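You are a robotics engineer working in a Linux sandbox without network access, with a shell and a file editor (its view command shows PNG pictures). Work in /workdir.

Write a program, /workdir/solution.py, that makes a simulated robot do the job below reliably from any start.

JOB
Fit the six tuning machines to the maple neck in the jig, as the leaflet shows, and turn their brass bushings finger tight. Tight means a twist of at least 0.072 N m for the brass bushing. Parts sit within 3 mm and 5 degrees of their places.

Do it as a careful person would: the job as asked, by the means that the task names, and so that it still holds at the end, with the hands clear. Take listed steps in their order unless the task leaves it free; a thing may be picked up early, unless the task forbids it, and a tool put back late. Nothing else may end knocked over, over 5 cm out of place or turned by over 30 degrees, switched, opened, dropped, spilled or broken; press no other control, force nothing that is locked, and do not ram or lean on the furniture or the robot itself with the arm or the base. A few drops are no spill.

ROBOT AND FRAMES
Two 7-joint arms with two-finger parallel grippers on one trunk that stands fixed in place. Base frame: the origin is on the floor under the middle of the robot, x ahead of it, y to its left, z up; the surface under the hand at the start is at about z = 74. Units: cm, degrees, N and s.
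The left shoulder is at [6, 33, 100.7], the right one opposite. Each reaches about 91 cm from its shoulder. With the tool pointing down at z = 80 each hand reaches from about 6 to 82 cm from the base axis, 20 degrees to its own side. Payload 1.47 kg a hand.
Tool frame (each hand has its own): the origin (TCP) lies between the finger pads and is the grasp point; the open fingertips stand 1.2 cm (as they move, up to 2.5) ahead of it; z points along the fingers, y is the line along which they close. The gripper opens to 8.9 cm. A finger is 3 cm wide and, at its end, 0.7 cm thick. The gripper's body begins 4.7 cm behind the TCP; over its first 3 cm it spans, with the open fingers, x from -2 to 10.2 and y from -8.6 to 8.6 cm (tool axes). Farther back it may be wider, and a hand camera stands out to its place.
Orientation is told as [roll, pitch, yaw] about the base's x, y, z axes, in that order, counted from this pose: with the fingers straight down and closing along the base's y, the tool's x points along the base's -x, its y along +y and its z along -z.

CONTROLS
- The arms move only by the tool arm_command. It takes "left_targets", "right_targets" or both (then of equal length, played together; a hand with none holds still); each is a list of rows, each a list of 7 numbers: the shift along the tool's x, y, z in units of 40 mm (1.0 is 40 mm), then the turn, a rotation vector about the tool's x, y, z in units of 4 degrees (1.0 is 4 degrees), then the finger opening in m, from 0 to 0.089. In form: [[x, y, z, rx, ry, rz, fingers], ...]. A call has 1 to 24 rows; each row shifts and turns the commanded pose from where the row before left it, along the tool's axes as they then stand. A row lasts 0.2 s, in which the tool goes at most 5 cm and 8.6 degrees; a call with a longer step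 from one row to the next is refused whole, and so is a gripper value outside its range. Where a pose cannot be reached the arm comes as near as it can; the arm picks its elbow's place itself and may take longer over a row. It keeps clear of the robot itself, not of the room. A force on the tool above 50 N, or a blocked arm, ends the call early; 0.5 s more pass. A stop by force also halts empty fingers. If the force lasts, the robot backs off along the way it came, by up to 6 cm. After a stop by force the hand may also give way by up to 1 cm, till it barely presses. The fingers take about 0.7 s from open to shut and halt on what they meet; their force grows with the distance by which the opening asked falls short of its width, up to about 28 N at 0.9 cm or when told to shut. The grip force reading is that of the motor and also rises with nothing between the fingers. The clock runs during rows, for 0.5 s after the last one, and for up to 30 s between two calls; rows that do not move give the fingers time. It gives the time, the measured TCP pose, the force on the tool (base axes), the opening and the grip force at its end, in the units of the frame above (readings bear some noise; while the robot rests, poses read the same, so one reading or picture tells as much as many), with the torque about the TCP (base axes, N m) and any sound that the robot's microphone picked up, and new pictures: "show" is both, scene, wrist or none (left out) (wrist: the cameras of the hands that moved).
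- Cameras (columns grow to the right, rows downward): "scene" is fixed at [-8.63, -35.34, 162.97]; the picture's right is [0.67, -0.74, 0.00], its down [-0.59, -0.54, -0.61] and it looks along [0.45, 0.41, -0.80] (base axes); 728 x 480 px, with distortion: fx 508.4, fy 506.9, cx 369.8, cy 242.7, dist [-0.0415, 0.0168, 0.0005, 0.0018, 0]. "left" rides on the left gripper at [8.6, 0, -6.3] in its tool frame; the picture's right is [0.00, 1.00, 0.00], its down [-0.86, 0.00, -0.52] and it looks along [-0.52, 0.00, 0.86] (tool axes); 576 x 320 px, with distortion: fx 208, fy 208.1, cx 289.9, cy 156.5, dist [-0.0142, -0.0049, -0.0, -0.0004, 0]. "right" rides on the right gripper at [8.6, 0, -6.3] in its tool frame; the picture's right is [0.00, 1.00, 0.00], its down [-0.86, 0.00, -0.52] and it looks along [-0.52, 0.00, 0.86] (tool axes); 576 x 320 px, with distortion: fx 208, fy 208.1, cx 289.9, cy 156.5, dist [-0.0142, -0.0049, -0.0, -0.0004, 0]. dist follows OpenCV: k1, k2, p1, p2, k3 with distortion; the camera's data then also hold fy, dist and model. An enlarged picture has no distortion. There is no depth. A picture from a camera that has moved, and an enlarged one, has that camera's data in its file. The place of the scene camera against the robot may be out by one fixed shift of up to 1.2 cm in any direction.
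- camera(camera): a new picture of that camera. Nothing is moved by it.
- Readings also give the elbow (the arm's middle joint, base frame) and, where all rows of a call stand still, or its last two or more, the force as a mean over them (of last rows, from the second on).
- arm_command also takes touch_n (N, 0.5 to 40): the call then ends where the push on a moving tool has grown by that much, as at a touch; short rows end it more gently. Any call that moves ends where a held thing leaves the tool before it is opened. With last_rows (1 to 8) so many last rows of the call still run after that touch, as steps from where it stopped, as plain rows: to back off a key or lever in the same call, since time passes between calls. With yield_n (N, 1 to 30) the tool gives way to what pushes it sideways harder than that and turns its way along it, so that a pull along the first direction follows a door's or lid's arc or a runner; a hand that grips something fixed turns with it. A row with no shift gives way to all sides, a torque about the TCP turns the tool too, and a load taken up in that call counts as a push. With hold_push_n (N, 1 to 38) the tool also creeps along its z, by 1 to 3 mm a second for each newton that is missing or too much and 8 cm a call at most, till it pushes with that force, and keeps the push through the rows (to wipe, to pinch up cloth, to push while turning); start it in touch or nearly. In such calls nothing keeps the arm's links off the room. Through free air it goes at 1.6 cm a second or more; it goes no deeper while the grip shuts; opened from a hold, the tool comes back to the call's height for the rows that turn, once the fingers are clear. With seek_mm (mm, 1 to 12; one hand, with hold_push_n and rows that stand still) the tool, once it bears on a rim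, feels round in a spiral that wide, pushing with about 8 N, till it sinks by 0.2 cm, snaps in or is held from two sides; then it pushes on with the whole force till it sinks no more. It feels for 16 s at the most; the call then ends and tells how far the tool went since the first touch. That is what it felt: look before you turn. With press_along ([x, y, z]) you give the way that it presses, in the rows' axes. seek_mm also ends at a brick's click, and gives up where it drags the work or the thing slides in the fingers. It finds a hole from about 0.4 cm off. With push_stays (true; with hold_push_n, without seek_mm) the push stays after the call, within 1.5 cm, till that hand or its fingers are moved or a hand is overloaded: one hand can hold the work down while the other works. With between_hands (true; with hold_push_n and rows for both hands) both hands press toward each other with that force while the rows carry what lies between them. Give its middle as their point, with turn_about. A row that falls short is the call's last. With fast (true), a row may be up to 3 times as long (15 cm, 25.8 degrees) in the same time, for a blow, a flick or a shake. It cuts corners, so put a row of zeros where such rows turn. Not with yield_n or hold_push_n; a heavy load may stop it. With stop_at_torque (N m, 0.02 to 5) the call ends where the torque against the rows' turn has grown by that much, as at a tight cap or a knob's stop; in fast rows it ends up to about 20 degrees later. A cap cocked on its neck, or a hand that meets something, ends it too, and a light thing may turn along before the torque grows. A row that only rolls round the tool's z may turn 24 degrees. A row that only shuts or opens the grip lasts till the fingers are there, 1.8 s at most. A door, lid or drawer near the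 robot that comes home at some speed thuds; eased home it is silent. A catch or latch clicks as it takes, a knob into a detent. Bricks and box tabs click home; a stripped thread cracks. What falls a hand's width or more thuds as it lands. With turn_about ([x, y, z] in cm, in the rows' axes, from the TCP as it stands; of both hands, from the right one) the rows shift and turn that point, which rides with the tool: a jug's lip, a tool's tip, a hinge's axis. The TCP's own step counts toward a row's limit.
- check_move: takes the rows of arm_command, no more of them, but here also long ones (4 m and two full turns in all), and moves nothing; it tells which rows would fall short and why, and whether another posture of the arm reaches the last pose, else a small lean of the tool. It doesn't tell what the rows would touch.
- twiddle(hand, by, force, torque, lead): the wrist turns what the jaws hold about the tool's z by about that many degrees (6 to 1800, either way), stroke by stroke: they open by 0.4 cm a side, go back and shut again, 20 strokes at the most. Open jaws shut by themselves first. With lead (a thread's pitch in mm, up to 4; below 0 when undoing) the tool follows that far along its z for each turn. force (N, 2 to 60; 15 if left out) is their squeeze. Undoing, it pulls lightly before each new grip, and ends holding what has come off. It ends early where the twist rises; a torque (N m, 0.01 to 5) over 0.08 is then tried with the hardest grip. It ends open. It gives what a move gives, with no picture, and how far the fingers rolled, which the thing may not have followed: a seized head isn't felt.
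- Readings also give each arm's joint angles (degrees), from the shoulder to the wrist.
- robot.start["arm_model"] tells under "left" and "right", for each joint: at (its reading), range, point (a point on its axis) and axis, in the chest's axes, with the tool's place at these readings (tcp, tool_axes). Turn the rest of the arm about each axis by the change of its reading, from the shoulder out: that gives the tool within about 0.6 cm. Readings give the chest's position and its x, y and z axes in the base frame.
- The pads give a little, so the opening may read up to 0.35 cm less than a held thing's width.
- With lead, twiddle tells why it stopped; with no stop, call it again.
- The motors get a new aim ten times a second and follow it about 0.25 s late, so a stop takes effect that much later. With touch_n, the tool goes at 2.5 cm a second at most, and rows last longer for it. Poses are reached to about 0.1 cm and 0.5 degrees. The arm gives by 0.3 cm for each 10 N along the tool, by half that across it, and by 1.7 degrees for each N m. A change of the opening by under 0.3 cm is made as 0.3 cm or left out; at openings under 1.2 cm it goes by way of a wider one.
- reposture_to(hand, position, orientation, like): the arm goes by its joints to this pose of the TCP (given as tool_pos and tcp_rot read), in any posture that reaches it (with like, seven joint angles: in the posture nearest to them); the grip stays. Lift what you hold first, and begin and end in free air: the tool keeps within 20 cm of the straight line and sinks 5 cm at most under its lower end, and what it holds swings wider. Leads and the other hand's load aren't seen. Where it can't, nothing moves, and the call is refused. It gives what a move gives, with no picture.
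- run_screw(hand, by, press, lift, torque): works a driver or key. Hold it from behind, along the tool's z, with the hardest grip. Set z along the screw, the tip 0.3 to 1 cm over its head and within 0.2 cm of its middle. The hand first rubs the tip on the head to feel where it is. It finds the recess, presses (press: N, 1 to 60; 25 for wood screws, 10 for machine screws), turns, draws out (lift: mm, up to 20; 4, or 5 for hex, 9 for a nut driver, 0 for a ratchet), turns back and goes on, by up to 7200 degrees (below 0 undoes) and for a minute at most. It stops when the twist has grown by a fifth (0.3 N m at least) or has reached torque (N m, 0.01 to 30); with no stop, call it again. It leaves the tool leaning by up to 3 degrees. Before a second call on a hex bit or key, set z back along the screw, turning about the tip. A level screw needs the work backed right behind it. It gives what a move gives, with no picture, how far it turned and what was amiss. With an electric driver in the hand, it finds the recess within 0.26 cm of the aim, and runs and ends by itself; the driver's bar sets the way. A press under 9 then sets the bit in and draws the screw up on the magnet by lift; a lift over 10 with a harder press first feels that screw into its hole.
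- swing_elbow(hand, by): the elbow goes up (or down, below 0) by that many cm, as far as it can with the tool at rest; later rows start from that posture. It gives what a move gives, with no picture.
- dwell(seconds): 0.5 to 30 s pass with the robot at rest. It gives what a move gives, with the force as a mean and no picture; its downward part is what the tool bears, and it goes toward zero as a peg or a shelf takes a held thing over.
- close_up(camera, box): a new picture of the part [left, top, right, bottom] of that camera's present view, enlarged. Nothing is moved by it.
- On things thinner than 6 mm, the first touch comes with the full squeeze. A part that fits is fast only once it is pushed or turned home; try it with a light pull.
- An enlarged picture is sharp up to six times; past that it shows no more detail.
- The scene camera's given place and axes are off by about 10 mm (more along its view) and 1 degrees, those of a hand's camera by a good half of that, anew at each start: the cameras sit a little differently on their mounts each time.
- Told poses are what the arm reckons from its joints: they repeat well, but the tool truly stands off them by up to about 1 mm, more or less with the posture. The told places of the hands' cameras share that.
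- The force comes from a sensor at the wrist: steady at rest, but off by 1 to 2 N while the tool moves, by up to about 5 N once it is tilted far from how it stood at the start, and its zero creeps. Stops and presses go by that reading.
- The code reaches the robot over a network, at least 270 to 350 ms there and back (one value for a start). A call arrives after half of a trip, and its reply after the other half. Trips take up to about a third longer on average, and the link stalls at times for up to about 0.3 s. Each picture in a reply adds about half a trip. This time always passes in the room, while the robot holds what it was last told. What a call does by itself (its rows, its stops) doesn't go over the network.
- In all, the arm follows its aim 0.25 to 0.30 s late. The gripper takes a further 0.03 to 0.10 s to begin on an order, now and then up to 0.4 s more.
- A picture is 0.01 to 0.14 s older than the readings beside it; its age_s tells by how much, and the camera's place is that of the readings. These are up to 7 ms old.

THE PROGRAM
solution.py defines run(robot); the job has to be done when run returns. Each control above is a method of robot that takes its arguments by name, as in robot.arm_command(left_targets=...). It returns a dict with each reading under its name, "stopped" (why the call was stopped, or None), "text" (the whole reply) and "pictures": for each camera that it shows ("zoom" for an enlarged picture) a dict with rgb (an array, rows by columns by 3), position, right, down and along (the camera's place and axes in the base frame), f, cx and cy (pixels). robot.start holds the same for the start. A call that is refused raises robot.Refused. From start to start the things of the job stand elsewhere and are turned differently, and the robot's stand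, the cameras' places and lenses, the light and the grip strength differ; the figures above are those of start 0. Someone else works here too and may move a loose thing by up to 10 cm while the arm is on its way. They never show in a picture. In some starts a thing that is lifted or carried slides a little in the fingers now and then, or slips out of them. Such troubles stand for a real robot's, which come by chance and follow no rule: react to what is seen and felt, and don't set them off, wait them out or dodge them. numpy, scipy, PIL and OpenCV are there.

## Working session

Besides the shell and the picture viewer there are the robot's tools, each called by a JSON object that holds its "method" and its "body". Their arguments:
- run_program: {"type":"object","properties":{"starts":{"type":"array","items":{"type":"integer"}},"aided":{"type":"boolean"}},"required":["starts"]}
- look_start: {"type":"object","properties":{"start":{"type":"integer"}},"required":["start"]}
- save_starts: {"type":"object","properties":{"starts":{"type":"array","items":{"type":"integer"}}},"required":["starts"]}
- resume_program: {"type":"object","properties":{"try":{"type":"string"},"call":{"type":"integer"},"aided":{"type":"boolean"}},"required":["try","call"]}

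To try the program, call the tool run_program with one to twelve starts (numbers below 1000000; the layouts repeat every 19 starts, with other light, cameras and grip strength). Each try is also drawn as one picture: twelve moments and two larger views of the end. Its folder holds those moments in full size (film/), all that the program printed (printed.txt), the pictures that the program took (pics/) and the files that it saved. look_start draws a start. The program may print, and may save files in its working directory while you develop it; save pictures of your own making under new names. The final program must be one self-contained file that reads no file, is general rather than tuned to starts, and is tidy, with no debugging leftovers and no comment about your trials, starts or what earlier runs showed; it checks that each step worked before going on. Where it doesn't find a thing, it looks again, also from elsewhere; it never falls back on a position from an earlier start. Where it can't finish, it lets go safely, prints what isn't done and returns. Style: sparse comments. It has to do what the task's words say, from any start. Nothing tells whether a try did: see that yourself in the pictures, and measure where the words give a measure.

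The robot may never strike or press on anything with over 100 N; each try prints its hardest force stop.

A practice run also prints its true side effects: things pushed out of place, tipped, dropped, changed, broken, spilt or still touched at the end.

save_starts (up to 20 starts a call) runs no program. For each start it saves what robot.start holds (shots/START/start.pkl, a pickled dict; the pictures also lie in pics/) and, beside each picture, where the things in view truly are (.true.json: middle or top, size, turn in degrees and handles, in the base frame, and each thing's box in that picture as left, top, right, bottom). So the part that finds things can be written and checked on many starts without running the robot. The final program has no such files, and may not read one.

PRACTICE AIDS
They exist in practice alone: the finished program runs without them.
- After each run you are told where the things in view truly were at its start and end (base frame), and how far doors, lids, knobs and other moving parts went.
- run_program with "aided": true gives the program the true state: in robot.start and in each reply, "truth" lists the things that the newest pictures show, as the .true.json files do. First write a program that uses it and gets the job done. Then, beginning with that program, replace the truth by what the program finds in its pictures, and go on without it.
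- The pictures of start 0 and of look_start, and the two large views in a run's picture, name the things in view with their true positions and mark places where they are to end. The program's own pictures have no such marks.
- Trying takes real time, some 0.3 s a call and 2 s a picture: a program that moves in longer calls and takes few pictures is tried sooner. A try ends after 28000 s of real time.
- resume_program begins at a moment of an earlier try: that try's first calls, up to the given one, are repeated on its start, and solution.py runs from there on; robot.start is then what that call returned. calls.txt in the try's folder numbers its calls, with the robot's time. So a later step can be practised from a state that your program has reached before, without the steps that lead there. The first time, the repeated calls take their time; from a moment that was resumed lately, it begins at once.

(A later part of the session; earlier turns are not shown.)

View /tmp/ends.png

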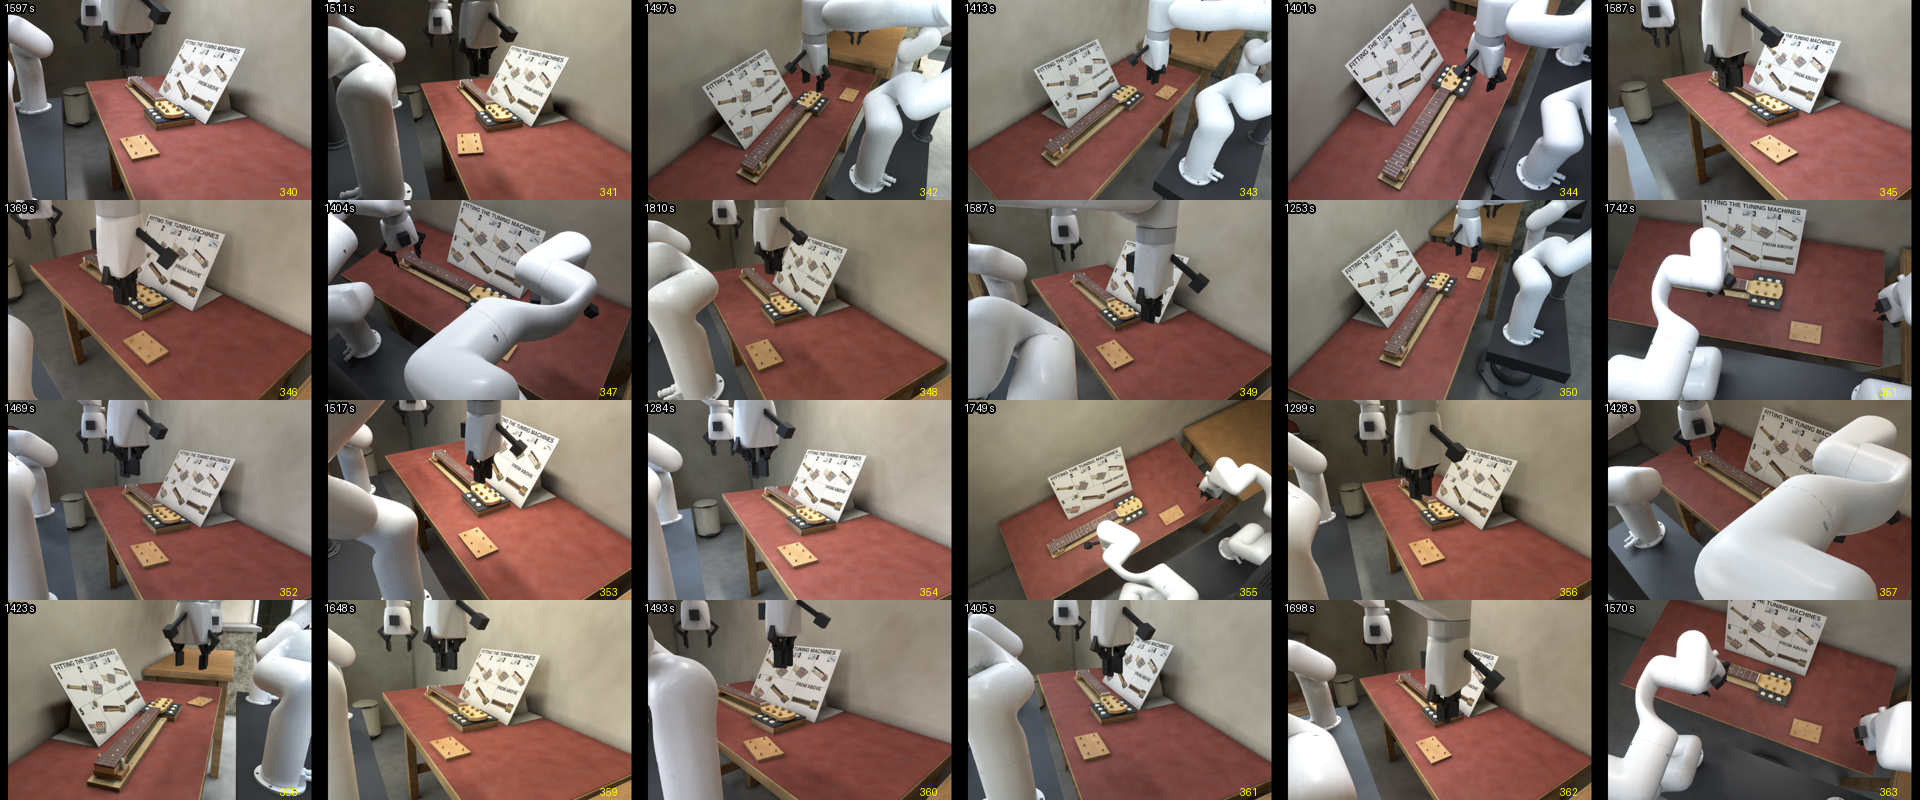

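View /tmp/last.png

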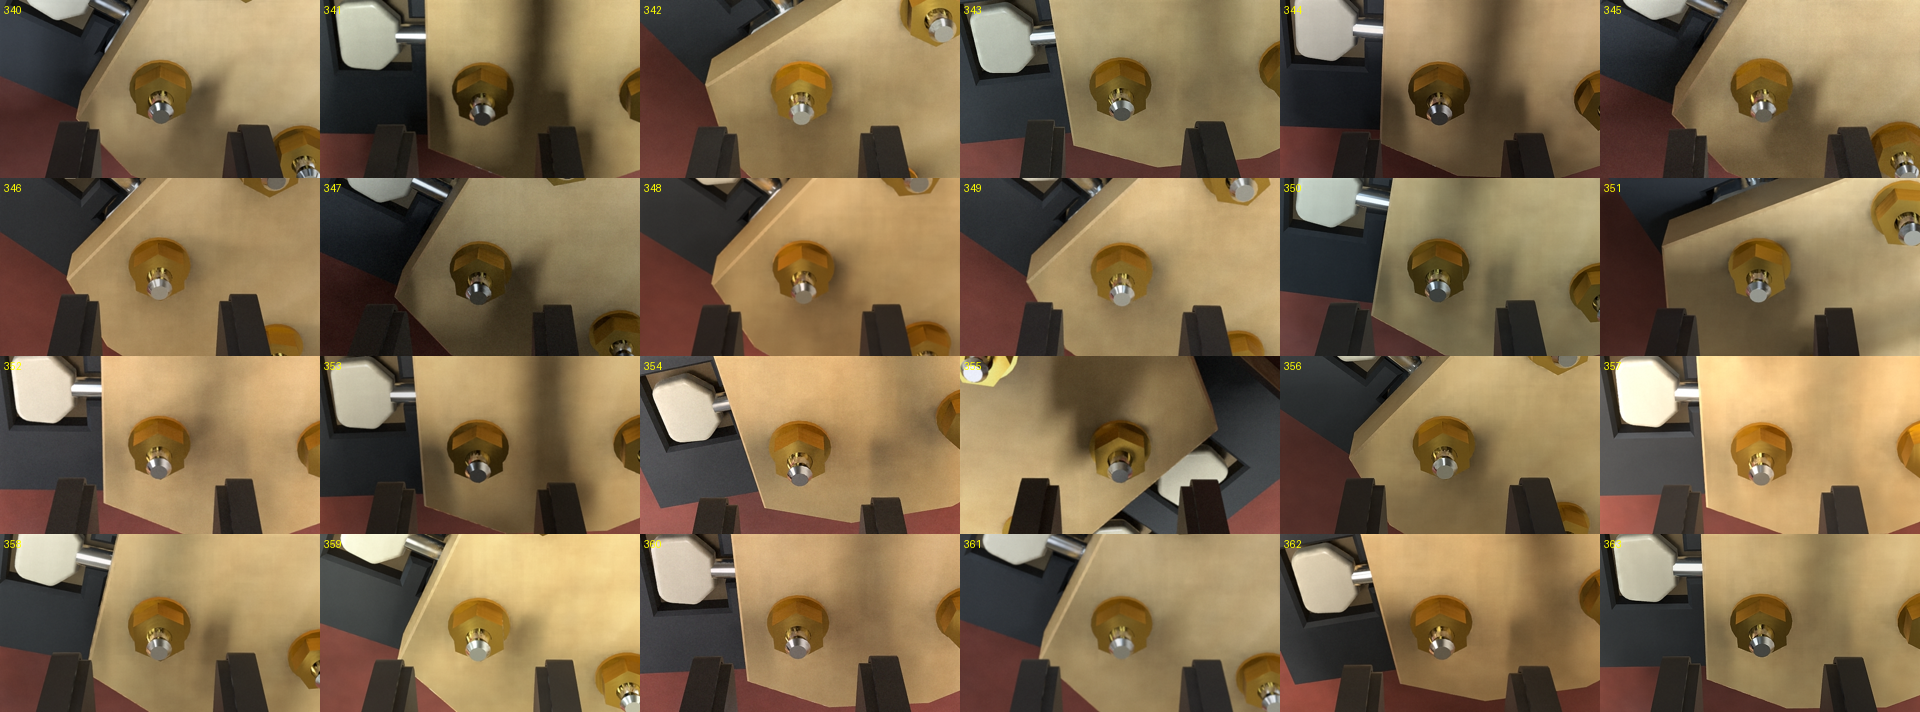

